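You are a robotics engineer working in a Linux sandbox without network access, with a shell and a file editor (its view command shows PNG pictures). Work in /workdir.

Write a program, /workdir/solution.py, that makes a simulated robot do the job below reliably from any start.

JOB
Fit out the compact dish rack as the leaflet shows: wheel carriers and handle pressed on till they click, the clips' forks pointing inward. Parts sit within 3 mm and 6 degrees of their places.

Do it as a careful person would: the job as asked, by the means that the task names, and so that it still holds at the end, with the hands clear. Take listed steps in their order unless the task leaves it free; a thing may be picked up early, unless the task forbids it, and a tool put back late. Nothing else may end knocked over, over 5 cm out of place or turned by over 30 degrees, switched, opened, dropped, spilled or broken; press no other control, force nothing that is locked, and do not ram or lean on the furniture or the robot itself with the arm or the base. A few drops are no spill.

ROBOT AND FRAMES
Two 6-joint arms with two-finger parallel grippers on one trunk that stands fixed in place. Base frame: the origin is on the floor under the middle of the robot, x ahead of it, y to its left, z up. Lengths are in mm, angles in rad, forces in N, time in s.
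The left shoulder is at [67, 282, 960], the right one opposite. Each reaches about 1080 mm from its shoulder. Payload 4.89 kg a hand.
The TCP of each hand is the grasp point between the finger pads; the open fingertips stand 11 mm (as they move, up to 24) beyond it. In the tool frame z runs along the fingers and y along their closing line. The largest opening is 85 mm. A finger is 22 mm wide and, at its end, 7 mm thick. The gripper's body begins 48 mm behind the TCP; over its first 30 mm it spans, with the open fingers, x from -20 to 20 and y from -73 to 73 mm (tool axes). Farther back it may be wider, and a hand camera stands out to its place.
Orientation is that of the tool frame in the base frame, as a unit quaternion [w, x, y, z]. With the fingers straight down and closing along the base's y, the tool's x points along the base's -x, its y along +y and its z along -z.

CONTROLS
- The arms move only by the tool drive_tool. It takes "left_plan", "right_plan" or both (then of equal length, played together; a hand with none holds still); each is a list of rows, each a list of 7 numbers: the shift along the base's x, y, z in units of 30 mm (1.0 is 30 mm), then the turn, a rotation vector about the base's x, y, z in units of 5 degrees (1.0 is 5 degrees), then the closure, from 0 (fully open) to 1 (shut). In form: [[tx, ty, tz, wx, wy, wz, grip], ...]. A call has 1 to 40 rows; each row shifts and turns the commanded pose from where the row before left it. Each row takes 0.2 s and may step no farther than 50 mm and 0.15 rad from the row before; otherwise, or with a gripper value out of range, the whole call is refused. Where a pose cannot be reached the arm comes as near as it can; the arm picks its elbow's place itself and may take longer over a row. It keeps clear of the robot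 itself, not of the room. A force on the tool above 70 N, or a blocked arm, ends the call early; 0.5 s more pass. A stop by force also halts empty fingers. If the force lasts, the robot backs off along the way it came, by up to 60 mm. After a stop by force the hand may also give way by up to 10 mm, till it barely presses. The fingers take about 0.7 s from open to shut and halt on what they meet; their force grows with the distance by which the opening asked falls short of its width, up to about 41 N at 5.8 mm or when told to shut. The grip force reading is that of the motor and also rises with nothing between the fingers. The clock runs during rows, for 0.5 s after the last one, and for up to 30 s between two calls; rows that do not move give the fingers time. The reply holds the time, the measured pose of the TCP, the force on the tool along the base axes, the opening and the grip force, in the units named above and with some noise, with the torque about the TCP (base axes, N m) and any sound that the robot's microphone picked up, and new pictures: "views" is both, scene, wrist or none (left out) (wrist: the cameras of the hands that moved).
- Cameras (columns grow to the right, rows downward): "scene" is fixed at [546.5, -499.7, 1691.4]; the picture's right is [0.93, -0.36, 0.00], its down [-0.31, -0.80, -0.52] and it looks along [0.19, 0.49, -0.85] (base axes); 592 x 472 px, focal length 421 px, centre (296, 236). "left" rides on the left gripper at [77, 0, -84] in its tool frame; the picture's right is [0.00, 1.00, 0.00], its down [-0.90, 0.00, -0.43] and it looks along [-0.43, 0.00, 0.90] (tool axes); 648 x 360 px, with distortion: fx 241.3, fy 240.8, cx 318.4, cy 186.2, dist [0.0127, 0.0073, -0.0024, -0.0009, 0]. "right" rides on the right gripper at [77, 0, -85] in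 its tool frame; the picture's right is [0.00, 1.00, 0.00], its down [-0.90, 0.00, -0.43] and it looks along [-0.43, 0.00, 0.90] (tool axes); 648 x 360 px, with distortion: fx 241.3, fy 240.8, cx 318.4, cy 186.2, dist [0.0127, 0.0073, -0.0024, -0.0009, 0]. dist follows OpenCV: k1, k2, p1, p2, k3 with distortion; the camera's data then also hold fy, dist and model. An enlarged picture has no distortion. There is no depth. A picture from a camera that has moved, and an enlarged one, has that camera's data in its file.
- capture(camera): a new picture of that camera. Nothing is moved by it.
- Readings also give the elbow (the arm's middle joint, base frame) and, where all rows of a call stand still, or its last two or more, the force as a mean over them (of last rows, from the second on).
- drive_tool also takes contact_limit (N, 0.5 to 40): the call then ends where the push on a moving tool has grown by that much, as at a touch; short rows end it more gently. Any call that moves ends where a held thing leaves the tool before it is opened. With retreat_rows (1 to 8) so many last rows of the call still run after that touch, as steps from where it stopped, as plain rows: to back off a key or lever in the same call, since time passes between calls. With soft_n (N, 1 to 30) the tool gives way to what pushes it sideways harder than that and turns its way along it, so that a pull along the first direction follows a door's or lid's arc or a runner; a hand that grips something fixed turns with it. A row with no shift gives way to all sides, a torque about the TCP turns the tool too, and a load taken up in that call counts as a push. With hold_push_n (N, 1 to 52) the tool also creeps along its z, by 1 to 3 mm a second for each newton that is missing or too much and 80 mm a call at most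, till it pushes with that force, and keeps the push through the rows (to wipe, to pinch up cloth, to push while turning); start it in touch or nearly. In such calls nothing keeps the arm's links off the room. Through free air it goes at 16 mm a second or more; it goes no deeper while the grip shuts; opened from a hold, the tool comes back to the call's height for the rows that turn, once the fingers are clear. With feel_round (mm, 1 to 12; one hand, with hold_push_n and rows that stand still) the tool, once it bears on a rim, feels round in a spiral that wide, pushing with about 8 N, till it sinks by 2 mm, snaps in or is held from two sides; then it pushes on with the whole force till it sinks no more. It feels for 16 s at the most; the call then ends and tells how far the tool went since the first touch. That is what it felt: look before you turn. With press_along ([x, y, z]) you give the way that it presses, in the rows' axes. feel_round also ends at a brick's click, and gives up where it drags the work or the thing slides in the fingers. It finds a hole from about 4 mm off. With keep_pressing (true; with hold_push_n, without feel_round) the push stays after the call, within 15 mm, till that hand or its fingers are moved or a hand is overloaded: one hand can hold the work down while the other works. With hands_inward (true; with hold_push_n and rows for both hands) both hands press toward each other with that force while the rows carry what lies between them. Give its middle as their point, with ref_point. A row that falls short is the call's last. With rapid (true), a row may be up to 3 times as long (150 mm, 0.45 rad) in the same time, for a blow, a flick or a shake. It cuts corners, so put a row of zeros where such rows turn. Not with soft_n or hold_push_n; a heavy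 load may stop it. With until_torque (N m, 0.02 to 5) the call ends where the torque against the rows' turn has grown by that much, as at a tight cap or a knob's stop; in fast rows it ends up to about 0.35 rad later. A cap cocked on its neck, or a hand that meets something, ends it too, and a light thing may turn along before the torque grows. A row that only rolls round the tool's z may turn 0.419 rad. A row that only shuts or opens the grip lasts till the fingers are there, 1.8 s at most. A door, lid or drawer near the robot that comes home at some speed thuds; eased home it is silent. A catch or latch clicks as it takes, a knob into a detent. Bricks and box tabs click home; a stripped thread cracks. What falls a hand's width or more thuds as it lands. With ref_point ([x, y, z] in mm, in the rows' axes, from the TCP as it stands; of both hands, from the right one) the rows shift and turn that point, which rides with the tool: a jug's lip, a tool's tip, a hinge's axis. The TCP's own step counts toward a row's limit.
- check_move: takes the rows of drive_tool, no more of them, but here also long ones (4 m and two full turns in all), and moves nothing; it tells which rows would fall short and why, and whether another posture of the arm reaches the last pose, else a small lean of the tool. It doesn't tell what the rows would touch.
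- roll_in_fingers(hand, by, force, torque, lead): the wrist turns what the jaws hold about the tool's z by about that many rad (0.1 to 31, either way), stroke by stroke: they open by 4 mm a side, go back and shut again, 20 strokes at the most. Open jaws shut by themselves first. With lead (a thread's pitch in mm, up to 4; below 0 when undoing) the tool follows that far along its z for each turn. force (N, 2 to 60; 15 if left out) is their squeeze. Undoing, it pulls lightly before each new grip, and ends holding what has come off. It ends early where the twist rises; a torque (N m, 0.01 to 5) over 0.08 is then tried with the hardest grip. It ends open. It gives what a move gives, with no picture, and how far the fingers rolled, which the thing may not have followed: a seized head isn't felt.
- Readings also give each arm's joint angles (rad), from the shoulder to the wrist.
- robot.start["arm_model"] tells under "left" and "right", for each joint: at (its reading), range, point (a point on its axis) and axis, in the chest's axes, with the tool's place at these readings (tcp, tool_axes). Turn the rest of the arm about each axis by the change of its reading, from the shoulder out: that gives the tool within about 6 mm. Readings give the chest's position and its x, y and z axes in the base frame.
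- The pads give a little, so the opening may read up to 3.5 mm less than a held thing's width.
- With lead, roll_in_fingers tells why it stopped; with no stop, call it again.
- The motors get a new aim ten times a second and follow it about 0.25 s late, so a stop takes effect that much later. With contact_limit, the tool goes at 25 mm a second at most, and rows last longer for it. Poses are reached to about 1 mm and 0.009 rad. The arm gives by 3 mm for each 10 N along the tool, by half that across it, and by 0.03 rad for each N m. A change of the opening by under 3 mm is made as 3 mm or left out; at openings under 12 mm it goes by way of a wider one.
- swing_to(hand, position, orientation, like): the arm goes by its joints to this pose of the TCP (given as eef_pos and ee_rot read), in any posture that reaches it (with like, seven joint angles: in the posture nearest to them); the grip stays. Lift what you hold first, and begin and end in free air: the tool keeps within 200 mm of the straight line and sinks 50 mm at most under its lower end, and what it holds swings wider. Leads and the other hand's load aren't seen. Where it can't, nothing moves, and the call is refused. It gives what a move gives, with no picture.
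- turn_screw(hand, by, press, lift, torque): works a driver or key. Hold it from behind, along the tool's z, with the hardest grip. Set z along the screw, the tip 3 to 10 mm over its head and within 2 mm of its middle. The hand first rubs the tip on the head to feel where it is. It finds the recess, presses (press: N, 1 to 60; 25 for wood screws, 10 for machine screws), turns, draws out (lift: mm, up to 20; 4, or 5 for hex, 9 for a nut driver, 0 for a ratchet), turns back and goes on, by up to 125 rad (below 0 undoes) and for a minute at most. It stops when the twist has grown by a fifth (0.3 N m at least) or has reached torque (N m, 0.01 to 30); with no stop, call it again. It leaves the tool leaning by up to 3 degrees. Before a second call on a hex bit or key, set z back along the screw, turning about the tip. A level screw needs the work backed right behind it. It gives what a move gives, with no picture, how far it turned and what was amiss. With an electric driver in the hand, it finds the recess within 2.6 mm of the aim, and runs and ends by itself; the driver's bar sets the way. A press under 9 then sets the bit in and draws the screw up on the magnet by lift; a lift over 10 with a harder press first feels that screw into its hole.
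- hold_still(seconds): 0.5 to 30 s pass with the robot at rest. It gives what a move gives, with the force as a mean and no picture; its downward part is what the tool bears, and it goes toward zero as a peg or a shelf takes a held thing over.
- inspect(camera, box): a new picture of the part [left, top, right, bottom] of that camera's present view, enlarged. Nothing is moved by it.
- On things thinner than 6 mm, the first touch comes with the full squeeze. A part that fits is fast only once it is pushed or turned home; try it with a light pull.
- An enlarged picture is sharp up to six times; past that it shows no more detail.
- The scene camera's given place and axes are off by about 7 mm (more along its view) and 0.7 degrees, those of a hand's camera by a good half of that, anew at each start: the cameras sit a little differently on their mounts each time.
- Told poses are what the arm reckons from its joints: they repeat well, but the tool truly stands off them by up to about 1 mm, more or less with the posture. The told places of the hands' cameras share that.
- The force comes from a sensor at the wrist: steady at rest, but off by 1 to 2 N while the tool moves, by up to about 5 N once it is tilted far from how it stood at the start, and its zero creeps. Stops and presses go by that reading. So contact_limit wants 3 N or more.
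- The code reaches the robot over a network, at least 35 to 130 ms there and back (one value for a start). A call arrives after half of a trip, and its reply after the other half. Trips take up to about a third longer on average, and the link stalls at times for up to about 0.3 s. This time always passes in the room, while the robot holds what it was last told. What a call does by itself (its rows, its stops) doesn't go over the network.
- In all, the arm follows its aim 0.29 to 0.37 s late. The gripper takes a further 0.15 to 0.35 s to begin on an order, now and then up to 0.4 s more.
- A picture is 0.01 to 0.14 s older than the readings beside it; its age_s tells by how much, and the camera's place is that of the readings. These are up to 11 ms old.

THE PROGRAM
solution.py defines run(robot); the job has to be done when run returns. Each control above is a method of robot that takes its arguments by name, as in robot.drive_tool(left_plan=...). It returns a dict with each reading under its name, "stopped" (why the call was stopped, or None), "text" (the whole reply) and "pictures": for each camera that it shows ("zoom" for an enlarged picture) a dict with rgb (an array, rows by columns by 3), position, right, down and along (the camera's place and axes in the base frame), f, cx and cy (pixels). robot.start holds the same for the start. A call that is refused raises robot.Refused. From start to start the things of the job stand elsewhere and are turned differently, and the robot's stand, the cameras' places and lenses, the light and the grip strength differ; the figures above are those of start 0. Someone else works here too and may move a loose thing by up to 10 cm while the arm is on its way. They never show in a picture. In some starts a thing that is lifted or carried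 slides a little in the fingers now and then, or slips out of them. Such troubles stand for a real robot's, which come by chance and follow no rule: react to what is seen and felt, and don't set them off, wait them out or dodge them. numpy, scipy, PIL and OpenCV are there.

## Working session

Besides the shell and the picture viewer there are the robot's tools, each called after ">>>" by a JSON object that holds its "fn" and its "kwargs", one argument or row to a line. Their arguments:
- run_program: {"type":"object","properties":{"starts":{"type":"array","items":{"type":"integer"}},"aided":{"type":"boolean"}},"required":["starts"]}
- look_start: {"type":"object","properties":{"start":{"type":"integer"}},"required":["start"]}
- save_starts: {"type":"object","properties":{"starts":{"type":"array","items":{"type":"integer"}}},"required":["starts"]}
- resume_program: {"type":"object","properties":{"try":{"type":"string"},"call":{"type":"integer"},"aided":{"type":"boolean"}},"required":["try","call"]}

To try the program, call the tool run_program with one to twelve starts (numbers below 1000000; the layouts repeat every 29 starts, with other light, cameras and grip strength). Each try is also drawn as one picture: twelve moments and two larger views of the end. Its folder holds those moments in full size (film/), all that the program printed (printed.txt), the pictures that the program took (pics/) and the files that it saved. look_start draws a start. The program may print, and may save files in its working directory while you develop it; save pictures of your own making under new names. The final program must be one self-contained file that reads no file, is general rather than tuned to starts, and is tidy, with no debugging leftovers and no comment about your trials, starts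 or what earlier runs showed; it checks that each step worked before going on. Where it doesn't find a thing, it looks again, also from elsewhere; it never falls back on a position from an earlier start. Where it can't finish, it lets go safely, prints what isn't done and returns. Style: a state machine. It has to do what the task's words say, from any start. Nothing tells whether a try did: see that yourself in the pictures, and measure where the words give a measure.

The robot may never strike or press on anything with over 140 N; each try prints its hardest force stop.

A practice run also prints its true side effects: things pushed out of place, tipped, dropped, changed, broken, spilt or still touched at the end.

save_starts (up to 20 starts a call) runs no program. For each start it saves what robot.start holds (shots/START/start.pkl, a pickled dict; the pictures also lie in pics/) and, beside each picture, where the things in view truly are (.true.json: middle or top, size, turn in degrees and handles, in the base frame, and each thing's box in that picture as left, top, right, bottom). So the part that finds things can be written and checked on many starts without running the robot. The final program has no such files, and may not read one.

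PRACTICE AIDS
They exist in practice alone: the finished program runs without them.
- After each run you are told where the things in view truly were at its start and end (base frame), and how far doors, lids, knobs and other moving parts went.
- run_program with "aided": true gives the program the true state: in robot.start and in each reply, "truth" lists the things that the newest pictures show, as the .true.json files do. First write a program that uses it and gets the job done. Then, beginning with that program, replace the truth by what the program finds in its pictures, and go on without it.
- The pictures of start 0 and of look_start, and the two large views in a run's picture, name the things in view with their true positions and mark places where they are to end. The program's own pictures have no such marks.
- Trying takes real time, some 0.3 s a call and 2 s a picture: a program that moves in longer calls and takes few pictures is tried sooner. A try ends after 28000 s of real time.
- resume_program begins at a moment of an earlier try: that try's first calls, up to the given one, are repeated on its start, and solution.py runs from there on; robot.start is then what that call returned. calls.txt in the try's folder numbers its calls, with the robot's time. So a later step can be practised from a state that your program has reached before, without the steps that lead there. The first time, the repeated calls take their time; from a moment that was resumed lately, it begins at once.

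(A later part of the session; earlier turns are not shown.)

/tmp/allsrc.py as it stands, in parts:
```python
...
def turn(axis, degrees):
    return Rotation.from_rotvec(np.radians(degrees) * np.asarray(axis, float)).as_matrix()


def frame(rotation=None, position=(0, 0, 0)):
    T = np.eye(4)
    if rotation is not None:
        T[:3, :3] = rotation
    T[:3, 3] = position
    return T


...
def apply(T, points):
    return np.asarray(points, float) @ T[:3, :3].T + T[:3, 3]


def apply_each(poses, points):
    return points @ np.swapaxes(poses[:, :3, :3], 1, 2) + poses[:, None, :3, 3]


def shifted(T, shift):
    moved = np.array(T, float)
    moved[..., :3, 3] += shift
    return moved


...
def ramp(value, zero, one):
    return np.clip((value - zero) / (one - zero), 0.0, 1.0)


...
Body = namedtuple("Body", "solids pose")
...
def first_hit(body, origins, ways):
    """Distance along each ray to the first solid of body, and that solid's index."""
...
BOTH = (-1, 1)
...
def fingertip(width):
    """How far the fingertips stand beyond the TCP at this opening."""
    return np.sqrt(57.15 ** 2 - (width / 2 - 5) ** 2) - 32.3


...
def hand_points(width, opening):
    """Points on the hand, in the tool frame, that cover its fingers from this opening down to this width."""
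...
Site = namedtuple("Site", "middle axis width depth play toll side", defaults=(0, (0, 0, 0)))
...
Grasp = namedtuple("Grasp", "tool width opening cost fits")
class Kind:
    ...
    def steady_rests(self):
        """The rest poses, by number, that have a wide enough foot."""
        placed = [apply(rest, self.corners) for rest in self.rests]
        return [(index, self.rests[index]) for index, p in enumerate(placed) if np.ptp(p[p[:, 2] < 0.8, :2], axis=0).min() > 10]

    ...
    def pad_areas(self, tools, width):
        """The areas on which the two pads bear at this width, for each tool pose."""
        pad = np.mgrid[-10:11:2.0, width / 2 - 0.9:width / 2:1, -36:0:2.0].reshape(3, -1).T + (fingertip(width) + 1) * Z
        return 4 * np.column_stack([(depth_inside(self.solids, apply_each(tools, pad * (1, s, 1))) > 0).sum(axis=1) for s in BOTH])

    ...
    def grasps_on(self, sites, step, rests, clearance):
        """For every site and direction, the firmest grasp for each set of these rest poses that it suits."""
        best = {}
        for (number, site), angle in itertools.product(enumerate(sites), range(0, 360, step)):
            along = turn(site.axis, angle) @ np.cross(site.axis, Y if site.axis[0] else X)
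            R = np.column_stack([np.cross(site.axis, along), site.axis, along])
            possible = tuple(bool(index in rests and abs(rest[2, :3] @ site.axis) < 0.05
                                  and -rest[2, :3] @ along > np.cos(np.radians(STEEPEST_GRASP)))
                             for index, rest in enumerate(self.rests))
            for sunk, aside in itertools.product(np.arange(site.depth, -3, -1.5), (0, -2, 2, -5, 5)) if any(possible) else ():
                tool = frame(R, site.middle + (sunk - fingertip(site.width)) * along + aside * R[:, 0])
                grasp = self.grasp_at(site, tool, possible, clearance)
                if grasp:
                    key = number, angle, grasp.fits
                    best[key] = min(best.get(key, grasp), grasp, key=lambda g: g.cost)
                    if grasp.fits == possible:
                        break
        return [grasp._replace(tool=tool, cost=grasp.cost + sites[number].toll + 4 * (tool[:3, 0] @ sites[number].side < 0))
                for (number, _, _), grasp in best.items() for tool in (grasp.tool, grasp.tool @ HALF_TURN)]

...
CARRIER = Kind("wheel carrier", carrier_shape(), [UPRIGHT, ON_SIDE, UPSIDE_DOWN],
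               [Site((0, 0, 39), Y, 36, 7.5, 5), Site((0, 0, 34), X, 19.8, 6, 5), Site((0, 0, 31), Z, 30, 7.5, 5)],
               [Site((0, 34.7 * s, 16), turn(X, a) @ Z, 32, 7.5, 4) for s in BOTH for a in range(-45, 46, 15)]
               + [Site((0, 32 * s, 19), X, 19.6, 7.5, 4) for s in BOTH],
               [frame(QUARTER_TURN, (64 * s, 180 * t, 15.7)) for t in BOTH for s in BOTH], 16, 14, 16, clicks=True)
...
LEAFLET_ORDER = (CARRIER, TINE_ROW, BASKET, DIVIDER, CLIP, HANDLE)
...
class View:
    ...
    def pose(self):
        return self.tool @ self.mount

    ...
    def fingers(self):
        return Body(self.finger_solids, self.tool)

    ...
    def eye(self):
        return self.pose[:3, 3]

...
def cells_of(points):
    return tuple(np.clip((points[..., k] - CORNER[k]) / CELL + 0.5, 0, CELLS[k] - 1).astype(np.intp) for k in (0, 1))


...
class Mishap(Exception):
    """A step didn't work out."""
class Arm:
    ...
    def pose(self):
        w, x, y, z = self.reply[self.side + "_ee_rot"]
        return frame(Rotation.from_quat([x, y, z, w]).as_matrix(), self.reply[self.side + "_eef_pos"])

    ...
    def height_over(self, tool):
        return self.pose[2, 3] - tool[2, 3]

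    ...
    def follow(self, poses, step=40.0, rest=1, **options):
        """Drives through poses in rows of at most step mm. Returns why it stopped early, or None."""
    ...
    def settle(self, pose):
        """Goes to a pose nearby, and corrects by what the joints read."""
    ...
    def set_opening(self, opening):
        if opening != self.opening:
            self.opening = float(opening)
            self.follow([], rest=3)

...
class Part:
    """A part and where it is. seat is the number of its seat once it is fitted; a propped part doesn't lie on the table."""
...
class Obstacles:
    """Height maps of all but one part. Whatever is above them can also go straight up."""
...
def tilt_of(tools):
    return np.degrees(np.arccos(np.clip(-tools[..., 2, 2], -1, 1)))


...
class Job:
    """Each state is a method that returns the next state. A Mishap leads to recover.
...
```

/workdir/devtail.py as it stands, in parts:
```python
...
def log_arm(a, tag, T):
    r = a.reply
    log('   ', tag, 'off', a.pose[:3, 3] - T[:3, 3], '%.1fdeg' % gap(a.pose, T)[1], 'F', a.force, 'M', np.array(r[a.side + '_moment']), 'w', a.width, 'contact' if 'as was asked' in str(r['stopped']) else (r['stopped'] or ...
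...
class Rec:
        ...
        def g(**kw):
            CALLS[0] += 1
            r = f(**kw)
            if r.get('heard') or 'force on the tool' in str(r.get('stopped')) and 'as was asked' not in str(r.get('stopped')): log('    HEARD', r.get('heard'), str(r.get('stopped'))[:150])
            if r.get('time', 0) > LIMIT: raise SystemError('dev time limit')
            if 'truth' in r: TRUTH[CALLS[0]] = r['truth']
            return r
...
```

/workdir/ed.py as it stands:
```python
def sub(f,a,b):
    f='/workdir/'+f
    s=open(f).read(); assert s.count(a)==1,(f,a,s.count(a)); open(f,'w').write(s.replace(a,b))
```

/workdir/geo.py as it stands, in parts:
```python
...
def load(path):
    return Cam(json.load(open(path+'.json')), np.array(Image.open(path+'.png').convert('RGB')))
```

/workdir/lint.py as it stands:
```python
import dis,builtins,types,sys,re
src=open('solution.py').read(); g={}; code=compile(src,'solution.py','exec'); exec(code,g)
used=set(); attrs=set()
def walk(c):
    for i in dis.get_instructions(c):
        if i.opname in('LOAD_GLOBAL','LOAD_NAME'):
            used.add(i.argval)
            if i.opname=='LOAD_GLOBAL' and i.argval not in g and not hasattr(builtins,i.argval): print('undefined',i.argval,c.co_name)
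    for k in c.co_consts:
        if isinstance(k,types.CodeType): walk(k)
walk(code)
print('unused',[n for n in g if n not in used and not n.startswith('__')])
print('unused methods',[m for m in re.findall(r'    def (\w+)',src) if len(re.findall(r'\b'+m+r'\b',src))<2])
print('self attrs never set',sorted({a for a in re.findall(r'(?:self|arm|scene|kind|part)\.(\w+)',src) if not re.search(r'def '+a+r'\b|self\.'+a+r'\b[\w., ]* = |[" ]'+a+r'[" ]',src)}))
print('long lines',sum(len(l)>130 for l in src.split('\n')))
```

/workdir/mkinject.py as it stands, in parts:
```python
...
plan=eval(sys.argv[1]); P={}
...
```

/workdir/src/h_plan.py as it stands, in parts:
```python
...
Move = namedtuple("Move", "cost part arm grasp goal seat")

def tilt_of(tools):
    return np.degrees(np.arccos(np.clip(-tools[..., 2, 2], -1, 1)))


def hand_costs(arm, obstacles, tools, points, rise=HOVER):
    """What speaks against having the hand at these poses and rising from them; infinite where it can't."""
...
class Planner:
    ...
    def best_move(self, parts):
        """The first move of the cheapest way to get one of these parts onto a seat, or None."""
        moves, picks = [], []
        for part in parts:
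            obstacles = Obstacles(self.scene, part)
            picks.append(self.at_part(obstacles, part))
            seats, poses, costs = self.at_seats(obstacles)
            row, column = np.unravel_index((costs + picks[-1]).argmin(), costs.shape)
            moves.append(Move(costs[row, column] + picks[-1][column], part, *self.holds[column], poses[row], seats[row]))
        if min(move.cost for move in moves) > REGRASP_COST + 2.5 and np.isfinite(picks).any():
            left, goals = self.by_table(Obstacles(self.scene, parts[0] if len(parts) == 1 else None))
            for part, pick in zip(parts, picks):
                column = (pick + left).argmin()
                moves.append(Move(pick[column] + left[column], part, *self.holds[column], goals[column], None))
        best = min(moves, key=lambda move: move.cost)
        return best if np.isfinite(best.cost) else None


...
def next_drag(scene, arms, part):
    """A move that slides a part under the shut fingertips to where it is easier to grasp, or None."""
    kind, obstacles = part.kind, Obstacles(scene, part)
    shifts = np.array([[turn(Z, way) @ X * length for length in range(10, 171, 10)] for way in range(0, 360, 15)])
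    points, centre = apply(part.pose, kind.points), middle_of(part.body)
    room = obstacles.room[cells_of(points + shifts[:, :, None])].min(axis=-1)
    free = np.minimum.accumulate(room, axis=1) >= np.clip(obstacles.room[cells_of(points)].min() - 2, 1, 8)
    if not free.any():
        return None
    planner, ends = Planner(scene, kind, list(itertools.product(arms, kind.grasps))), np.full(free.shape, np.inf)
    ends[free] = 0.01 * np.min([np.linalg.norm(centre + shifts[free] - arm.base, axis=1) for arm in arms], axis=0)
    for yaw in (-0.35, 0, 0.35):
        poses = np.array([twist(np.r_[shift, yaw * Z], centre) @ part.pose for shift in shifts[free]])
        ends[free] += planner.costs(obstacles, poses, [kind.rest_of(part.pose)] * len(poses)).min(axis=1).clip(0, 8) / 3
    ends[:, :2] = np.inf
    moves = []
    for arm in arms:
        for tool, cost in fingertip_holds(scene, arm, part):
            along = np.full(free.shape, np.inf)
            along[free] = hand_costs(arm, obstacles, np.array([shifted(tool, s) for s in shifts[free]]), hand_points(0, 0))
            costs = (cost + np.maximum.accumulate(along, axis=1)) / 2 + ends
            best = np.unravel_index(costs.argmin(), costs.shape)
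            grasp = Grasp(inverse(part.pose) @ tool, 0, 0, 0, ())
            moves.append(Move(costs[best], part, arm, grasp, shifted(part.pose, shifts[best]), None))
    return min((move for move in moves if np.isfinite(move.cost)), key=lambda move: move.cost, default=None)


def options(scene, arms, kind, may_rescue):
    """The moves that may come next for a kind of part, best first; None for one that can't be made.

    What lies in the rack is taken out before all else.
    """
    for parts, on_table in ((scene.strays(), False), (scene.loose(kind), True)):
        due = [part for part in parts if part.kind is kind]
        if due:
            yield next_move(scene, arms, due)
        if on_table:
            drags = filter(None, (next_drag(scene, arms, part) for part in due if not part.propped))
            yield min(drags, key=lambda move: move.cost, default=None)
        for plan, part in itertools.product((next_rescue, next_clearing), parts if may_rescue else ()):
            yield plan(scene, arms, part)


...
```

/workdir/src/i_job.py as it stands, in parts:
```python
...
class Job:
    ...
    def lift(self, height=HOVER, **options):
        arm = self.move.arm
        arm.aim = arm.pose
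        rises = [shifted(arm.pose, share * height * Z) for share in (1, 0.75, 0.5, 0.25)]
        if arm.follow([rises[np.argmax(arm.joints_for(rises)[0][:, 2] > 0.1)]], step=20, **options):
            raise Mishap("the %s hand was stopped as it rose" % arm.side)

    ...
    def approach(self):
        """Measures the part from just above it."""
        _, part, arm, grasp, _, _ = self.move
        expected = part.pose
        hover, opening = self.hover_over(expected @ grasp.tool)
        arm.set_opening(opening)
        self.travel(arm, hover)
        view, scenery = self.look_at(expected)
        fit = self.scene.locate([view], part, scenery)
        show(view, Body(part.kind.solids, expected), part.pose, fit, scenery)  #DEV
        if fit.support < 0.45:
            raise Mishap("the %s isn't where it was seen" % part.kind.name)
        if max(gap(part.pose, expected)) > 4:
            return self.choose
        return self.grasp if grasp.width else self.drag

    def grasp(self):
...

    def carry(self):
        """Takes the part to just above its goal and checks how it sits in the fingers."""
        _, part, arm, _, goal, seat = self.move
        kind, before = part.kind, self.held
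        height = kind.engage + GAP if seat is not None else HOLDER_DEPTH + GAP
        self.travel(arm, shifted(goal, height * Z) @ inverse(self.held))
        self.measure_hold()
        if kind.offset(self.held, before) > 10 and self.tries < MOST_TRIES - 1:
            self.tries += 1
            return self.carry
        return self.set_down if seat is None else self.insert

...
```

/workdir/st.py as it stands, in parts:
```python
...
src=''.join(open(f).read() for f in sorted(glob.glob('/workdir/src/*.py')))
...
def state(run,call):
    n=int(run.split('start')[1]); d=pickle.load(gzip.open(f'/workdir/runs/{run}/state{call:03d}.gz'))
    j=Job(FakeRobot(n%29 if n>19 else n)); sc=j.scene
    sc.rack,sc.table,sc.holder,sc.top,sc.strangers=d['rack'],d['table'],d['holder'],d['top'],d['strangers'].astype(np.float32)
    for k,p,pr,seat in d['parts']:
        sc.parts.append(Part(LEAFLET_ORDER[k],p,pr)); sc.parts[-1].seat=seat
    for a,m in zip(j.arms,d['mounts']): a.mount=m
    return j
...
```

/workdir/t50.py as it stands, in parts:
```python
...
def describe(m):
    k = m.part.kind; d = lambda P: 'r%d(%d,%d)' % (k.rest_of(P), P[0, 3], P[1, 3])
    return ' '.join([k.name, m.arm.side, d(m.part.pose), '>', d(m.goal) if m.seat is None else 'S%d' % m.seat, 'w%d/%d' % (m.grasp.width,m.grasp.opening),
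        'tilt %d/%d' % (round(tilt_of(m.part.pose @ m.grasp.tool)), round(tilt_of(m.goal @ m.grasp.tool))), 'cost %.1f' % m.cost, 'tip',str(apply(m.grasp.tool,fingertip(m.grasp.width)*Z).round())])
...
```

```bash
cd /workdir && grep -v "odd " runs/023_start31/log.txt | sed -n 36,400p | cut -c1-200 | grep -v "fitted\|aligned\|pressed\|== " | head -90; cat runs/023_start31/printed.txt | head; cat t50.py t10.py
```

```text
[56]     shut off [-0.6  -0.08  0.15] 0.1deg F [-2.2 -1.6 -0.4] M [ 0.21 -0.14  0.05] w 36.0  
[57] TROUBLE the right hand was stopped as it rose
[83] stock {} divi.r0^(866,-187)0.85 divi.r0^(869,-227)0.81 divi.r0^(872,-266)0.80 hand.r1(586,253)0.67 tine.r0(654,381)0.67 bask.r0(925,-372)0.67 tine.r0(859,343)0.67 tine.r0(719,357)0.67 whee.r1(769
[83] MOVE wheel carrier right r1(769,-393) > r0(738,-252) w36 tilt 45/45 cost 7.3
[85]     look#5 wheel carrier shift [ 0.02  1.2  -0.94] rot [-0.02 -0.02 -0.05] support 0.97 n 194
[88]     down off [0.35 0.05 0.87] 0.2deg F [-1.1 -1.3  1.5] M [ 0.24 -0.05  0.22] w 46.0  
[89]     shut off [0.35 0.05 0.87] 0.3deg F [-0.9 -1.7  1.8] M [ 0.29 -0.04  0.22] w 36.0  
[92]     look#6 wheel carrier shift [-0.68 -1.33 -1.31] rot [-0.56 -0.14 -0.44] support 0.92 n 186
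[96]     set off [-0.2   0.41 -0.09] 0.3deg F [-1.8 -1.7  0.4] M [ 0.21 -0.19  0.16] w 36.0 contact 
[98] MOVE wheel carrier right r0(737,-251) > S1 w36 tilt 0/0 cost 0.7
[101]     look#7 wheel carrier shift [ 0.93  0.42 -0.11] rot [ 0.02 -0.06  0.36] support 0.90 n 218
[106]     down off [-0.76  0.05 -0.63] 0.2deg F [ 0.  -0.3 -0.4] M [ 0.05 -0.01  0.03] w 46.0  
[107]     shut off [-0.96  0.05 -0.53] 0.2deg F [-0.2 -0.1 -0.6] M [ 0.   -0.03  0.01] w 36.0  
[110]     look#8 wheel carrier shift [-0.84 -0.06 -0.01] rot [1.28 0.61 0.45] support 0.88 n 161
[111]     look#9 rack shift [ 0.31 -0.04  0.06] rot [-0.02 -0.06 -0.02] support 0.79 n 385
[115]     in off [ 0.26 -0.19  4.67] 0.0deg F [ 0.1 -0.9  1.2] M [ 0.05 -0.05  0.02] w 36.0 contact 
[119]     HEARD snap None
[120]     eased off [ 0.16 -0.49  0.77] 0.1deg F [ 0.  -0.7 -0.2] M [ 0.09 -0.03  0.01] w 36.0  
[124]     look#10 wheel carrier shift [ 0.07 -0.74  0.81] rot [ 0.08 -0.32 -0.27] support 0.87 n 200
[124] MOVE wheel carrier left r1(983,30) > r1(983,80) w0 tilt 25/25 cost 19.6
[127]     look#11 wheel carrier shift [-0.14  0.75 -0.48] rot [0.01 0.   0.06] support 0.92 n 101
[129]     touch off [ 0.35  0.   -1.25] 0.2deg F [-0.6 -0.5  1.6] M [ 0.07 -0.09  0.03] w 0.0 contact 
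[130]     dragged off [ 0.89 -0.33 -1.25] 0.0deg F [-1.  -1.9  4.1] M [ 0.06 -0.07  0.03] w 0.0  
[153] stock {} divi.r0^(866,-187)0.83 divi.r0^(869,-227)0.79 divi.r0^(872,-266)0.77 tine.r0(654,380)0.70 hand.r1(586,252)0.70 tine.r0(719,357)0.67 bask.r0(925,-372)0.67 tine.r0(1021,391)0.67 tine.r0(7
[153] MOVE wheel carrier left r1(984,78) > r1(1029,156) w0 tilt 15/15 cost 16.5
[156]     look#12 wheel carrier shift [ 1.35  0.26 -0.23] rot [-0.01 -0.    0.22] support 0.98 n 178
[160]     touch off [ 0.24 -0.06 -1.18] 0.3deg F [-0.3 -0.4  1.4] M [ 0.05 -0.06  0.02] w 0.0 contact 
[161]     dragged off [ 0.1   0.21 -0.98] 0.2deg F [-0.3 -1.8  4.6] M [ 0.04 -0.1   0.03] w 0.0  
[184] stock {} divi.r0^(866,-187)0.85 divi.r0^(872,-266)0.79 divi.r0^(869,-227)0.77 tine.r0(654,380)0.71 hand.r1(586,253)0.69 tine.r0(799,347)0.68 tine.r0(719,357)0.67 tine.r0(858,343)0.66 whee.r1(102
[184] MOVE wheel carrier left r1(1022,153) > r1(743,-229) w32 tilt 25/25 cost 14.0
[187]     look#13 wheel carrier shift [ 0.87  1.71 -0.79] rot [0.02 0.02 0.09] support 0.92 n 152
[190]     down off [0.   0.49 0.16] 0.3deg F [-0.4  0.2  1.1] M [ 0.02 -0.03  0.  ] w 40.5  
[191]     table off [ 0.    0.39 -2.24] 0.2deg F [-0.4 -0.6  2.1] M [ 0.1  -0.02  0.03] w 40.5 contact 
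[193]     shut off [-0.1   0.39 -0.54] 0.3deg F [-0.6  0.   1.1] M [ 0.05 -0.05 -0.01] w 31.2  
[196]     look#14 wheel carrier shift [ 0.89 -0.2  -0.93] rot [ 0.22 -0.21 -0.94] support 0.93 n 100
[198]     set off [ 0.91 -0.1  -2.17] 0.3deg F [-1.1 -1.1  1.8] M [ 0.15 -0.08  0.06] w 31.2 contact 
[200] MOVE wheel carrier right r1(744,-229) > r0(614,-52) w36 tilt 45/45 cost 9.0
[204]     look#15 wheel carrier shift [-0.64 -2.14  0.07] rot [ 0.02 -0.01 -0.35] support 0.97 n 194
[207]     down off [-0.34  0.34  0.44] 0.1deg F [ 0.  -0.9 -0.7] M [0.16 0.01 0.02] w 46.0  
[208]     shut off [-0.34  0.34  0.54] 0.2deg F [ 0.  -0.8 -0.4] M [ 0.16 -0.02  0.01] w 36.0  
[211]     look#16 wheel carrier shift [-1.37 -0.59 -2.26] rot [ 0.17  0.07 -0.65] support 0.91 n 155
[213]     set off [ 0.21 -0.14 -0.67] 0.4deg F [-1.4 -2.3  2.5] M [ 0.22 -0.06  0.3 ] w 36.0 contact 
[215] MOVE wheel carrier left r0(614,-52) > S2 w36 tilt 0/0 cost 1.7
[219]     look#17 wheel carrier shift [ 1.09 -0.01 -1.  ] rot [ 0.   -0.09  0.73] support 0.90 n 215
[223]     down off [0.5  0.13 0.56] 0.3deg F [-0.1  0.5  1.1] M [-0.08 -0.04 -0.02] w 46.5  
[224]     shut off [ 0.7   0.13 -0.34] 0.3deg F [-0.3  0.1  0.8] M [-0.04 -0.04 -0.01] w 36.0  
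[227]     look#18 wheel carrier shift [ 0.28 -1.38 -0.72] rot [ 1.14 -0.25 -0.04] support 0.95 n 102
[228]     look#19 rack shift [ 0.94 -0.05 -1.83] rot [-0.02  0.03 -0.04] support 0.74 n 575
[230]     in off [-0.17 -0.02  5.26] 0.3deg F [ 0.5 -0.2  0.3] M [ 0.   -0.02 -0.03] w 36.0 contact 
[235]     HEARD snap None
[236]     eased off [-0.17 -0.02  0.86] 0.3deg F [ 0.1 -0.2  1. ] M [ 0.06 -0.03 -0.02] w 36.0  
[240]     look#20 wheel carrier shift [-0.08  0.21  0.63] rot [-0.27 -0.04  0.27] support 0.92 n 149
[240] MOVE wheel carrier left r2(592,-254) > r2(670,-227) w20 tilt 0/0 cost 0.6
[243]     look#21 wheel carrier shift [ 2.75  0.69 -0.33] rot [ 0.   -0.01  0.06] support 0.86 n 156
[246]     down off [ 0.01 -0.67 -0.01] 0.2deg F [-0.1  0.4  0.9] M [-0.08 -0.03 -0.02] w 28.0  
[247]     table off [ 0.21 -0.77 -3.51] 0.2deg F [0.3 0.2 1.4] M [-0.05  0.03 -0.02] w 28.0 contact 
[249]     shut off [ 0.01 -0.67 -2.61] 0.2deg F [0.  0.2 0.5] M [-0.06 -0.02 -0.03] w 20.0  
[252]     look#22 wheel carrier shift [ 0.36 -0.57 -0.41] rot [-0.72  0.87 -1.55] support 0.58 n 105
[254]     set off [ 0.64 -0.47 -0.12] 0.2deg F [0.  0.5 1.7] M [-0.05  0.   -0.01] w 20.0 contact 
[279] stock {} divi.r0^(865,-186)0.84 divi.r0^(869,-227)0.82 divi.r0^(872,-266)0.78 hand.r1(586,253)0.69 tine.r0(858,343)0.67 bask.r0(925,-372)0.66 tine.r0(799,347)0.66 tine.r0(719,357)0.65 tine.r0(65
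[279] MOVE wheel carrier right r2(669,-229) > r2(758,-353) w20 tilt 0/0 cost 0.6
[281]     look#23 wheel carrier shift [ 0.21 -0.32 -0.01] rot [-0.02  0.01  0.19] support 1.00 n 155
[286]     down off [-0.09 -0.73  0.03] 0.2deg F [ 0.8 -0.7  0.3] M [0.1  0.08 0.02] w 28.0  
[287]     table off [ 0.31 -0.43 -2.67] 0.2deg F [ 1.  -0.5  0.9] M [0.09 0.1  0.02] w 28.0 contact 
[289]     shut off [ 0.11 -0.53 -1.57] 0.2deg F [ 0.6 -0.4  0.1] M [0.07 0.08 0.02] w 20.0  
[292]     look#24 wheel carrier shift [ 0.14 -0.57 -0.41] rot [-0.11  0.36 -0.29] support 0.95 n 103
[296]     set off [-0.96 -0.05 -0.29] 0.4deg F [ 1.2 -0.8  0.5] M [0.14 0.14 0.01] w 20.0 contact 
[321] stock {} divi.r0^(866,-187)0.86 divi.r0^(869,-227)0.80 divi.r0^(873,-266)0.79 hand.r1(586,253)0.74 tine.r0(858,343)0.73 tine.r0(799,347)0.71 tine.r0(654,380)0.70 tine.r0(719,357)0.67 clip.r0(101
[321] MOVE wheel carrier right r2(756,-353) > r2(670,-228) w20 tilt 0/0 cost 0.6
[323]     look#25 wheel carrier shift [ 0.26 -0.19  0.16] rot [-0.01  0.   -0.06] support 1.00 n 155
[326]     down off [-0.15 -0.08 -0.42] 0.2deg F [ 0.5 -0.7  0. ] M [0.1  0.07 0.  ] w 28.5  
[327]     table off [-0.05 -0.28 -2.42] 0.2deg F [ 0.7 -0.4  0.5] M [0.07 0.07 0.01] w 28.5 contact 
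[329]     shut off [ 0.15 -0.08 -1.32] 0.2deg F [ 0.5 -0.2  0.1] M [0.05 0.04 0.  ] w 20.0  
[332]     look#26 wheel carrier shift [ 0.26 -1.76  0.05] rot [0.61 0.03 0.55] support 0.86 n 102
[334]     set off [-0.1   0.03 -0.06] 0.3deg F [ 0.6 -0.6  1.5] M [0.12 0.08 0.01] w 20.0 contact 
[359] stock {} divi.r0^(865,-186)0.86 divi.r0^(869,-226)0.85 divi.r0^(872,-265)0.82 clip.r0(685,-322)0.77 hand.r1(586,253)0.74 bask.r0(925,-372)0.74 tine.r0(859,343)0.74 tine.r0(720,358)0.73 tine.r0(6
[359] MOVE wheel carrier left r2(669,-227) > r2(669,-228) w20 tilt 0/0 cost 0.6
[362]     look#27 wheel carrier shift [ 0.38  0.59 -0.26] rot [ 0.02  0.01 -0.09] support 0.98 n 156
[365]     down off [-0.01  0.41 -0.06] 0.3deg F [0.  0.1 0.7] M [-0.02  0.    0.  ] w 28.0  
[366]     table off [-0.11  0.11 -2.86] 0.2deg F [0.3 0.2 1.3] M [-0.05  0.    0.  ] w 28.0 contact 
[368]     shut off [-0.21  0.31 -1.86] 0.3deg F [0.  0.3 0.5] M [-0.05  0.02  0.  ] w 20.0  
[371]     look#28 wheel carrier shift [ 0.05  0.21 -1.44] rot [-0.02 -0.01  0.01] support 0.94 n 103
[372]     set off [ 0.3   0.32 -2.2 ] 0.2deg F [0.4 0.6 0.5] M [-0.1   0.03  0.  ] w 20.0 contact 
[396] stock {} divi.r0^(865,-186)0.86 divi.r0^(869,-227)0.82 divi.r0^(873,-266)0.81 tine.r0(654,381)0.68 hand.r1(586,253)0.68 tine.r0(719,357)0.67 tine.r0(1021,391)0.67 tine.r0(799,347)0.66 tine.r0(85
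[396] MOVE wheel carrier left r2(670,-228) > r2(669,-227) w20 tilt 0/0 cost 0.6
[399]     look#29 wheel carrier shift [-0.15  0.73 -0.31] rot [0.02 0.01 0.08] support 0.98 n 157
[402]     down off [ 0.35  0.54 -0.3 ] 0.3deg F [0.4 0.  0.5] M [-0.02  0.05  0.  ] w 28.5  
[403]     table off [ 0.25  0.44 -3.  ] 0.2deg F [0.2 0.5 1. ] M [-0.1   0.02 -0.02] w 28.5 contact 
[405]     shut off [ 0.15  0.24 -1.6 ] 0.3deg F [0.3 0.3 0.5] M [-0.07  0.04 -0.02] w 20.0  
[408]     look#30 wheel carrier shift [-0.08  0.2  -1.08] rot [-0.26  0.17 -0.05] support 0.93 n 102
Trouble: the right hand was stopped as it rose
Not done: 1 x wheel carrier, 5 x tine row, 1 x basket, 3 x divider, 2 x clip, 1 x handle
from bench import *
def describe(m):
    k = m.part.kind; d = lambda P: 'r%d(%d,%d)' % (k.rest_of(P), P[0, 3], P[1, 3])
    return ' '.join([k.name, m.arm.side, d(m.part.pose), '>', d(m.goal) if m.seat is None else 'S%d' % m.seat, 'w%d/%d' % (m.grasp.width,m.grasp.opening),
        'tilt %d/%d' % (round(tilt_of(m.part.pose @ m.grasp.tool)), round(tilt_of(m.goal @ m.grasp.tool))), 'cost %.1f' % m.cost, 'tip',str(apply(m.grasp.tool,fingertip(m.grasp.width)*Z).round())])
if __name__=='__main__':
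  for k in LEAFLET_ORDER: print(k.name,[('XYZ'[int(a.argmax())],w,len(m)) for a,w,m in k.opposite_faces])
  for run,s,calls,kind,truth in CASES:
    if sys.argv[1:] and not any(a in run for a in sys.argv[1:]): continue
    sc,V=setup(run,s,calls[0],kind); j=state(run,s); j.scene=sc
    p=Part(kind,TR[run],True); sc.parts.append(p); sc.lost=[]
    S=Survey(V,sc.table); sc.strangers=np.array(S.strangers(sc.bodies()))
    r=kind.rest_of(p.pose)
    print(run,kind.name,middle_of(p.body),'rest',r,'off %.0f'%np.degrees(np.arccos(kind.rests[r][2,:3]@p.pose[2,:3])))
    for _ in range(5):
        t=time.time(); m=next_rescue(sc,j.arms,p) or next_clearing(sc,j.arms,p)
        print('    ',m and describe(m),'%.0fs'%(time.time()-t))
        if not m or m.part is p: break
        m.part.pose,m.part.seat=m.goal,None
from st import *
def desc(P,k): return '%s(%d,%d)'%('r%d'%k.rest_of(P),P[0,3],P[1,3])
def sim(j,kinds=LEAFLET_ORDER):
    sc=j.scene; t0=time.time(); n=0
    for kind in LEAFLET_ORDER:
        line=[]
        for it in range(20 if kind in kinds else 0):
            if not sc.empty_seats(kind) or not sc.loose(kind): break
            m=next_move(sc,j.arms,sc.loose(kind))
            if m is None: m=next_drag(sc,j.arms,sc.loose(kind)[0]); line.append('DRAG')
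            if m is None: line.append('STUCK '+str([desc(p.pose,kind) for p in sc.loose(kind)])+str(sc.empty_seats(kind))); break
            a,b=m.part.pose@m.grasp.tool,m.goal@m.grasp.tool
            line.append('%s %s>%s w%d %d/%d c%.1f'%(m.arm.side[0],desc(m.part.pose,kind),desc(m.goal,kind) if m.seat is None else 'S%d'%m.seat,m.grasp.width,round(tilt_of(a)),round(tilt_of(b)),m.cost))
            O=Obstacles(sc,m.part); pts=np.concatenate([hand_points(m.grasp.width,m.grasp.opening),apply(inverse(m.grasp.tool),kind.points)])
            setpose(m.arm,shifted(a,HOVER*Z))
            try: R=route(m.arm,O,shifted(b,(35 if m.seat is None else kind.engage+GAP)*Z),pts)
            except Mishap: line[-1]+=' NOWAY'
            m.part.pose,m.part.seat=m.goal,m.seat; n+=1
        if line: print('  ',kind.name[:5],' | '.join(line))
        for p,k in zip(sc.loose(kind),sc.empty_seats(kind)): p.pose,p.seat=sc.host_of(kind).pose@kind.seats[k],k
    print('rack',sc.rack[:2,3].round(),'moves',n,'time',round(time.time()-t0))
if __name__=='__main__':
    for a in sys.argv[1:]: sim(state(a.split(':')[0],int(a.split(':')[1])))
```

View /workdir/runs/023_start31/trouble058.jpg

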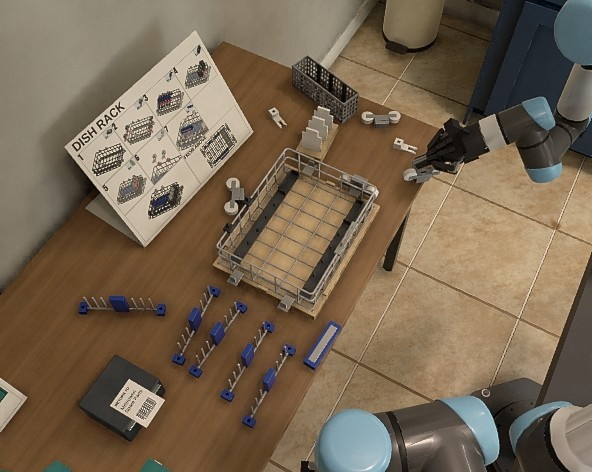

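```bash
cd /workdir && cat > t55.py <<'E'
from st import *
from collections import Counter
for k in LEAFLET_ORDER:
    t=time.time(); G=k.grasps
    print(k.name,'rests',len(k.rests),'steady',[i for i,_ in k.steady_rests()],'grasps',len(G),'%.0fs'%(time.time()-t))
    c=Counter((g.width,tuple(np.flatnonzero(g.fits))) for g in G)
    print('   ',sorted(c.items()))
E
OMP_NUM_THREADS=1 python3 t55.py
```

```text
wheel carrier rests 4 steady [0, 1, 2, 3] grasps 110 1s
    [((19.8, (0,)), 18), ((19.8, (2,)), 16), ((30, (1,)), 14), ((30, (3,)), 14), ((36, (0,)), 18), ((36, (0, 1)), 6), ((36, (0, 3)), 4), ((36, (1,)), 10), ((36, (3,)), 10)]
tine row rests 3 steady [0, 1, 2] grasps 64 0s
    [((12, (0,)), 18), ((32, (0,)), 18), ((32, (0, 1)), 4), ((32, (0, 2)), 2), ((32, (1,)), 10), ((32, (2,)), 12)]
basket rests 6 steady [0, 1, 2, 3, 4, 5] grasps 368 24s
    [((3, (0,)), 84), ((58, (0,)), 22), ((58, (0, 3)), 16), ((58, (0, 5)), 16), ((58, (2,)), 22), ((58, (2, 3)), 16), ((58, (2, 5)), 16), ((58, (3,)), 18), ((58, (5,)), 18), ((75, (1,)), 22), ((75, (1, 3)), 16), ((75, (1, 5)), 16), ((75, (3,)), 16), ((75, (3, 4)), 16), ((75, (4,)), 22), ((75, (4, 5)), 16), ((75, (5,)), 16)]
divider rests 3 steady [1, 2] grasps 64 0s
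    [((6, (0,)), 18), ((32, (0,)), 18), ((32, (0, 1)), 4), ((32, (0, 2)), 4), ((32, (1,)), 10), ((32, (2,)), 10)]
clip rests 5 steady [0, 1, 2, 3, 4] grasps 90 1s
    [((20, (0,)), 30), ((20, (0, 1)), 4), ((20, (0, 2)), 4), ((20, (0, 4)), 4), ((20, (1,)), 6), ((20, (2,)), 6), ((20, (3,)), 16), ((20, (3, 4)), 4), ((20, (4,)), 16)]
handle rests 6 steady [0, 1, 2, 3, 4, 5] grasps 126 0s
    [((18, (0,)), 6), ((18, (0, 3)), 4), ((18, (0, 5)), 6), ((18, (2,)), 6), ((18, (2, 3)), 6), ((18, (2, 5)), 4), ((18, (3,)), 14), ((18, (5,)), 12), ((28, (1,)), 6), ((28, (1, 3)), 4), ((28, (1, 5)), 6), ((28, (3,)), 18), ((28, (3, 4)), 6), ((28, (4,)), 6), ((28, (4, 5)), 4), ((28, (5,)), 18)]
```

```bash
cd /workdir && cat > t56.py <<'E'
from st import *
from collections import Counter
import re
src2=src.replace("abs(rest[2, :3] @ site.axis) < 0.05","abs(rest[2, :3] @ site.axis) < 0.55")
exec(compile(src2,'/tmp/allsrc2.py','exec'))
k=CARRIER
for a in (58,65,70,75,80):
  for play in (4,6,8):
    for depth in (7.5,):
      sites=[Site((0, 34.7 * s, 16), turn(X, a*t) @ Z, 32, depth, play) for s in (1,) for t in BOTH]
      G=k.grasps_on(sites,15,range(4),2.0)
      out=[]
      for g in G[::2]:
          if g.fits[2] and (g.fits[1] or g.fits[3]):
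              tip=apply(g.tool,fingertip(32)*Z); 
              out.append('%s c%.1f tilt %d/%d sunk %.1f'%(np.flatnonzero(g.fits),g.cost,tilt_of(k.rests[2]@g.tool),tilt_of(k.rests[1 if g.fits[1] else 3]@g.tool),(tip-(0,34.7,16))@g.tool[:3,2]))
      print(a,play,len(G),out)
E
OMP_NUM_THREADS=1 python3 t56.py; ls *.py | tr '\n' ' '; grep -l RESUME *.py
```

```text
58 4 22 []
58 6 22 []
58 8 22 []
65 4 18 []
65 6 18 []
65 8 18 []
70 4 20 []
70 6 20 []
70 8 20 []
75 4 10 []
75 6 10 []
75 8 10 []
80 4 10 []
80 6 10 []
80 8 10 []
ba.py bench.py dev.py devtail.py e1.py e2.py e3.py e4.py ed.py fit_parts.py fit_rack.py fit_rack2.py fit_rack3.py geo.py inject.py lint.py metro.py mkinject.py mont.py off.py ortho.py ortho2.py sheet.py solution.py st.py stats.py t1.py t10.py t11.py t12.py t13.py t14.py t15.py t16.py t17.py t17b.py t18.py t19.py t2.py t20.py t21.py t22.py t23.py t24.py t25.py t26.py t27.py t28.py t29.py t3.py t30.py t31.py t32.py t33.py t34.py t35.py t36.py t37.py t38.py t4.py t40.py t41.py t42.py t43.py t44.py t45.py t46.py t47.py t48.py t49.py t5.py t50.py t51.py t52.py t53.py t54.py t55.py t56.py t6.py t7.py t8.py t9.py truth.py devtail.py
solution.py
```

```bash
cd /workdir && sed -i 's/< 0.55")/< 0.75")/; s/for a in (58,65,70,75,80)/for a in (45,50,55,60)/; s/for play in (4,6,8)/for play in (4,8,12)/; s/grasps_on(sites,15/grasps_on(sites,5/' t56.py && OMP_NUM_THREADS=1 python3 t56.py
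```

```text
45 4 84 []
45 8 84 []
45 12 84 []
50 4 80 []
50 8 80 []
50 12 80 []
55 4 72 []
55 8 72 []
55 12 72 []
60 4 64 []
60 8 64 []
60 12 64 []
```

```bash
cd /workdir && cat > t57.py <<'E'
from st import *
k=CARRIER
for a in (45,50,55,60,65):
  for play in (4,10):
    site=Site((0,34.7,16),turn(X,-a)@Z,32,7.5,play)
    best=[]
    for angle in range(0,360,5):
        along = turn(site.axis, angle) @ np.cross(site.axis, X)
        R = np.column_stack([np.cross(site.axis, along), site.axis, along])
        if -k.rests[2][2,:3]@along<np.cos(np.radians(62)) or -k.rests[1][2,:3]@along<np.cos(np.radians(62)): continue
        for sunk in (7.5,6,4.5,3,1.5,0):
          for aside in (0,-2,2,-5,5,-8,8):
            tool = frame(R, site.middle + (sunk - fingertip(32)) * along + aside * R[:, 0])
            hand = apply(tool, hand_points(32, 32+2*play)); near = hand[np.all(np.abs(hand - site.middle) < 105, axis=1)]
            cl=[apply(k.rests[i],hand)[:,2].min() for i in (2,1)]
            hit=[np.isfinite(first_hit(Body(k.solids,np.eye(4)),near-1.2*k.rests[i][2,:3],k.rests[i][2,:3])[0]).sum() for i in (2,1)]
            area=k.pad_areas(tool[None],32)[0]
            best.append((sum(hit)+10*(min(cl)<2)+10*(area.min()<20),angle,sunk,aside,np.round(cl),hit,area))
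    best.sort(key=lambda b:b[0])
    print(a,play,site.axis,best[:2])
E
OMP_NUM_THREADS=1 python3 t57.py
```

```text
45 4 [0.   0.71 0.71] [(16, 220, 0, -8, array([ 3., 10.]), [16, 0], array([52, 52])), (16, 225, 0, 2, array([7., 3.]), [16, 0], array([80, 80]))]
45 10 [0.   0.71 0.71] [(17, 225, 0, 2, array([2., 3.]), [17, 0], array([80, 80])), (20, 210, 0, 8, array([  6., -28.]), [10, 0], array([48, 48]))]
50 4 [0.   0.77 0.64] [(12, 225, 0, 2, array([9., 3.]), [12, 0], array([76, 64])), (12, 230, 0, 2, array([8., 3.]), [12, 0], array([68, 64]))]
50 10 [0.   0.77 0.64] [(12, 225, 0, 2, array([5., 3.]), [12, 0], array([76, 64])), (12, 230, 0, 2, array([4., 3.]), [12, 0], array([68, 64]))]
55 4 [0.   0.82 0.57] [(9, 225, 0, -8, array([ 5., 10.]), [9, 0], array([64, 64])), (9, 235, 0, 5, array([12.,  2.]), [9, 0], array([64, 64]))]
55 10 [0.   0.82 0.57] [(9, 235, 0, 5, array([8., 2.]), [9, 0], array([64, 64])), (10, 220, 0, -5, array([4., 7.]), [10, 0], array([64, 64]))]
60 4 [0.   0.87 0.5 ] [(6, 235, 0, 5, array([14.,  2.]), [6, 0], array([64, 64])), (7, 225, 0, 2, array([13.,  3.]), [7, 0], array([80, 80]))]
60 10 [0.   0.87 0.5 ] [(6, 235, 0, 5, array([11.,  2.]), [6, 0], array([64, 64])), (7, 225, 0, 2, array([10.,  3.]), [7, 0], array([80, 80]))]
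65 4 [0.   0.91 0.42] [(4, 235, 0, 5, array([16.,  2.]), [4, 0], array([64, 64])), (6, 220, 0, 0, array([14.,  4.]), [6, 0], array([76, 60]))]
65 10 [0.   0.91 0.42] [(4, 235, 0, 5, array([13.,  2.]), [4, 0], array([64, 64])), (6, 225, 0, 0, array([11.,  4.]), [6, 0], array([84, 64]))]
```

```bash
cd /workdir && python3 - <<'E'
from ed import sub
sub('src/h_plan.py','''def options(scene, arms, kind, may_rescue):''','''def next_tipping(scene, arms, part):
    """A move that pushes a wheel carrier off its head by the wheels, or None. No grasp can turn it from there."""
    if part.kind is not CARRIER or part.propped or part.pose[2, 2] > -0.9:
        return None
    obstacles, span, moves = Obstacles(scene, part), 62.0, []
    for arm, side, roll in itertools.product(arms, BOTH, CARRIER.twins):
        grasp = Grasp(frame(None, (-24 * side, 0, 6 - fingertip(span))) @ roll, 0, span, 0, ())
        poses = np.array([shifted(part.pose, side * distance * part.pose[:3, 0]) for distance in (0, 15, 30, 48)])
        room = obstacles.room[cells_of(apply_each(poses[2:], CARRIER.points))].min()
        cost = hand_costs(arm, obstacles, poses[:3] @ grasp.tool, hand_points(span, span)).max() + ramp(room, 35, 10)
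        moves.append(Move(cost if room > 8 else np.inf, part, arm, grasp, poses[2], None))
    return cheapest(moves)


def options(scene, arms, kind, may_rescue):''')
sub('src/h_plan.py','''    return min((move for move in moves if np.isfinite(move.cost)), key=lambda move: move.cost, default=None)
''','''    return cheapest(moves)
''')
sub('src/h_plan.py','''        best = min(moves, key=lambda move: move.cost)
        return best if np.isfinite(best.cost) else None
''','''        return cheapest(moves)
''')
sub('src/h_plan.py','''def tilt_of(tools):''','''def cheapest(moves):
    return min((move for move in moves if move and np.isfinite(move.cost)), key=lambda move: move.cost, default=None)


def tilt_of(tools):''')
sub('src/h_plan.py','''        if on_table:
            drags = filter(None, (next_drag(scene, arms, part) for part in due if not part.propped))
            yield min(drags, key=lambda move: move.cost, default=None)
''','''        for plan in (next_tipping, next_drag) if on_table else ():
            yield cheapest(plan(scene, arms, part) for part in due if not part.propped)
''')
sub('src/h_plan.py','''    if part.kind is not CARRIER or part.propped or part.pose[2, 2] > -0.9:''','''    if part.kind is not CARRIER or part.pose[2, 2] > -0.9:''')
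sub('src/i_job.py','''        return self.grasp if grasp.width else self.drag
''','''        return self.grasp if grasp.width else self.tip if grasp.opening else self.drag
''')
sub('src/i_job.py','''    def carry(self):''','''    def tip(self):
        """Pushes a part over onto its side with the open fingers."""
        _, part, arm, grasp, goal, _ = self.move
        tool = part.pose @ grasp.tool
        arm.set_opening(grasp.opening)
        arm.settle(shifted(tool, arm.height_over(tool) * Z))
        if arm.follow([tool, shifted(tool, (goal[:3, 3] - part.pose[:3, 3]) * (1, 1, 0))], contact_limit=5):
            raise Mishap("the %s doesn't tip over" % part.kind.name)
        log_arm(arm, "tipped", tool)  #DEV
        self.lift()
        self.move, self.surveys = None, 0
        return self.survey

    def carry(self):''')
E
cat > t58.py <<'E'
from t50 import *
for call in (240,279,321,359):
    j=state('023_start31',call); t=time.time()
    m=next(filter(None,options(j.scene,j.arms,CARRIER,True)),None)
    print(call,m and describe(m),'%.0fs'%(time.time()-t))
E
OMP_NUM_THREADS=1 python3 t58.py; cat build.sh; cat mkinject.py
```

```text
240 wheel carrier left r2(592,-254) > r2(670,-227) w20/28 tilt 0/0 cost 0.6 tip [-0.  4. 45.] 36s
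279 wheel carrier right r2(669,-229) > r2(643,-214) w0/62 tilt 0/0 cost 0.9 tip [24.  0. 12.] 20s
321 wheel carrier right r2(756,-353) > r2(670,-228) w20/28 tilt 0/0 cost 0.6 tip [ 0.  4. 45.] 24s
359 wheel carrier right r2(669,-227) > r2(690,-206) w0/62 tilt 0/0 cost 1.0 tip [24.  0. 12.] 17s
#!/bin/bash
cd /workdir; cat src/*.py "$@" > solution.py
"""python3 mkinject.py "{start: {(kind, nth carry): share of the way}}" -> inject.py"""
import sys,pickle
plan=eval(sys.argv[1]); P={}
for s,p in plan.items():
    st=pickle.load(open(f'shots/{s}/start.pkl','rb'))
    P[tuple(round(float(v)) for v in st['left_eef_pos'])]=p
open('inject.py','w').write('''

PLANS = %r
_drive = Job.drive; CARRIES = {}
def drive(self, arm, goal):
    key = min(PLANS, key=lambda k: np.abs(np.subtract(k, self.robot.start['left_eef_pos'])).sum())
    if self.held is not None and arm is self.move.arm:
        name = self.move.part.kind.name
        CARRIES[name] = CARRIES.get(name, 0) + 1
        share = PLANS[key].get((name, CARRIES[name]))
        if share is not None:
            width = round(arm.width)
            points = np.concatenate([hand_points(width, width), apply(self.held, self.move.part.kind.points)])
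            arm.aim = arm.pose
            poses = route(arm, Obstacles(self.scene, self.move.part), goal, points)
            way = np.r_[0, np.cumsum([gap(a, b)[0] for a, b in zip(poses, poses[1:])])]
            arm.follow(poses[:max(1, np.searchsorted(way, share * way[-1] + 1e-6))])
            arm.set_opening(width + 14); arm.follow([], rest=4); arm.set_opening(0)
            log('INJECTED DROP', name, (arm.pose @ self.held)[:3, 3])
            if not self.grips():
                self.move.part.pose = arm.pose @ self.held
                raise Mishap("the %%s slipped out" %% name)
    return _drive(self, arm, goal)
Job.drive = drive
LIMIT = 4200
''' % P)
```

```bash
cd /workdir && cat > mkresume.py <<'E'
"""python3 mkresume.py RUN CALL [robot-time limit] -> resume.py (restores the Job's state of that moment)"""
import sys,pickle,base64,gzip
run,call=sys.argv[1],int(sys.argv[2]); n=int(run.split('start')[1])%29
blob=base64.b64encode(open(f'runs/{run}/state{call:03d}.gz','rb').read()).decode()
model=pickle.load(open(f'shots/{n}/start.pkl','rb'))['arm_model']
open('resume.py','w').write('''

def RESUME(robot):
    import gzip, base64
    d = pickle.loads(gzip.decompress(base64.b64decode(%r)))
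    r = robot.hold_still(seconds=0.5)
    robot.start = {**r, 'arm_model': %r, 'pictures': {s: robot.capture(camera=s)['pictures'][s] for s in ('left', 'right')}}
    j = Job(robot); sc = j.scene
    sc.rack, sc.table, sc.holder, sc.top, sc.strangers = d['rack'], d['table'], d['holder'], d['top'], d['strangers'].astype(np.float32)
    for k, p, pr, seat in d['parts']:
        sc.parts.append(Part(LEAFLET_ORDER[k], p, pr)); sc.parts[-1].seat = seat; sc.parts[-1].score = 0
    for a, m, t, o in zip(j.arms, d['mounts'], d['told'], d['opening']): a.mount, a.told_mount, a.opening = m, t, o
    return j
LIMIT = %s
''' % (blob,model,sys.argv[3] if len(sys.argv)>3 else 4000))
E
python3 mkresume.py 023_start31 279 && ./build.sh devtail.py resume.py && python3 lint.py; sed -n 277,281p runs/023_start31/calls.txt; tail -2 runs/023_start31/log.txt; ls runs/023_start31 | grep -v "look\|state\|survey"
```

```text
unused ['run', 'traceback']
unused methods ['__getattr__']
self attrs never set []
long lines 28
277 774.2 s inspect
278 778.0 s drive_tool
279 778.0 s inspect
280 814.3 s drive_tool
281 814.4 s inspect
[700] == finish
[702] real time 5880 cpu 1739 robot time 2117.2 2123.7
calls.txt
film
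film.png
log.txt
pics
printed.txt
solution.py
trouble058.jpg
truth.pkl
```

>>> {"fn": "resume_program", "kwargs": {
  "try": "023_start31",
  "call": 279
}}

```text
start 31: the program ran to its end; ended at 1787 s after 428 calls; force stops 0; side effects: none; picture: runs/024_start31/film.png
truly, at the start (base frame, mm): tine row middle [656.0, 382.0, 772.0], turned 1.0 degrees; tine row middle [721.0, 359.0, 772.0], turned 1.0 degrees; tine row middle [801.0, 348.0, 772.0], turned -2.0 degrees; tine row middle [860.0, 344.0, 772.0], turned 7.0 degrees; tine row middle [1022.0, 392.0, 772.0], turned 118.0 degrees; narrow cutlery basket middle [927.0, -372.0, 777.0], turned -107.0 degrees; basket divider middle [867.0, -188.0, 791.0], turned 6.0 degrees; basket divider middle [871.0, -228.0, 791.0], turned 6.0 degrees; basket divider middle [874.0, -265.0, 791.0], turned 6.0 degrees; stem glass clip middle [666.0, -324.0, 749.0], turned -84.0 degrees; stem glass clip middle [997.0, -246.0, 749.0], turned -118.0 degrees; wheel carrier middle [627.0, -222.0, 750.0], turned 35.0 degrees; wheel carrier middle [744.0, -245.0, 763.0], turned -4.0 degrees; wheel carrier middle [759.0, -374.0, 750.0], turned -59.0 degrees; wheel carrier middle [964.0, 19.0, 750.0], turned 29.0 degrees; rack handle middle [601.0, 254.0, 749.0], turned 86.0 degrees
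truly, at the end (base frame, mm): tine row middle [775.0, 46.0, 800.0], turned 90.0 degrees; tine row middle [775.0, 86.0, 800.0], turned 90.0 degrees; tine row middle [775.0, 6.0, 800.0], turned 90.0 degrees; tine row middle [776.0, 126.0, 800.0], turned 89.0 degrees; tine row middle [776.0, 166.0, 800.0], turned 89.0 degrees; narrow cutlery basket middle [774.0, -67.0, 805.0], turned -90.0 degrees; basket divider middle [821.0, -67.0, 818.0], turned -90.0 degrees; basket divider middle [727.0, -67.0, 818.0], turned -90.0 degrees; basket divider middle [774.0, -67.0, 818.0], turned -91.0 degrees; stem glass clip middle [874.0, 146.0, 853.0], turned -90.0 degrees; stem glass clip middle [874.0, 66.0, 853.0], turned -91.0 degrees; wheel carrier middle [840.0, 225.0, 779.0], turned -90.0 degrees; wheel carrier middle [711.0, -136.0, 779.0], turned -90.0 degrees; wheel carrier middle [839.0, -137.0, 779.0], turned -91.0 degrees; wheel carrier middle [712.0, 226.0, 779.0], turned -90.0 degrees; rack handle middle [658.0, 45.0, 856.0], turned 90.0 degrees
Trouble: the tine row slipped out
The rack is fitted out.
```

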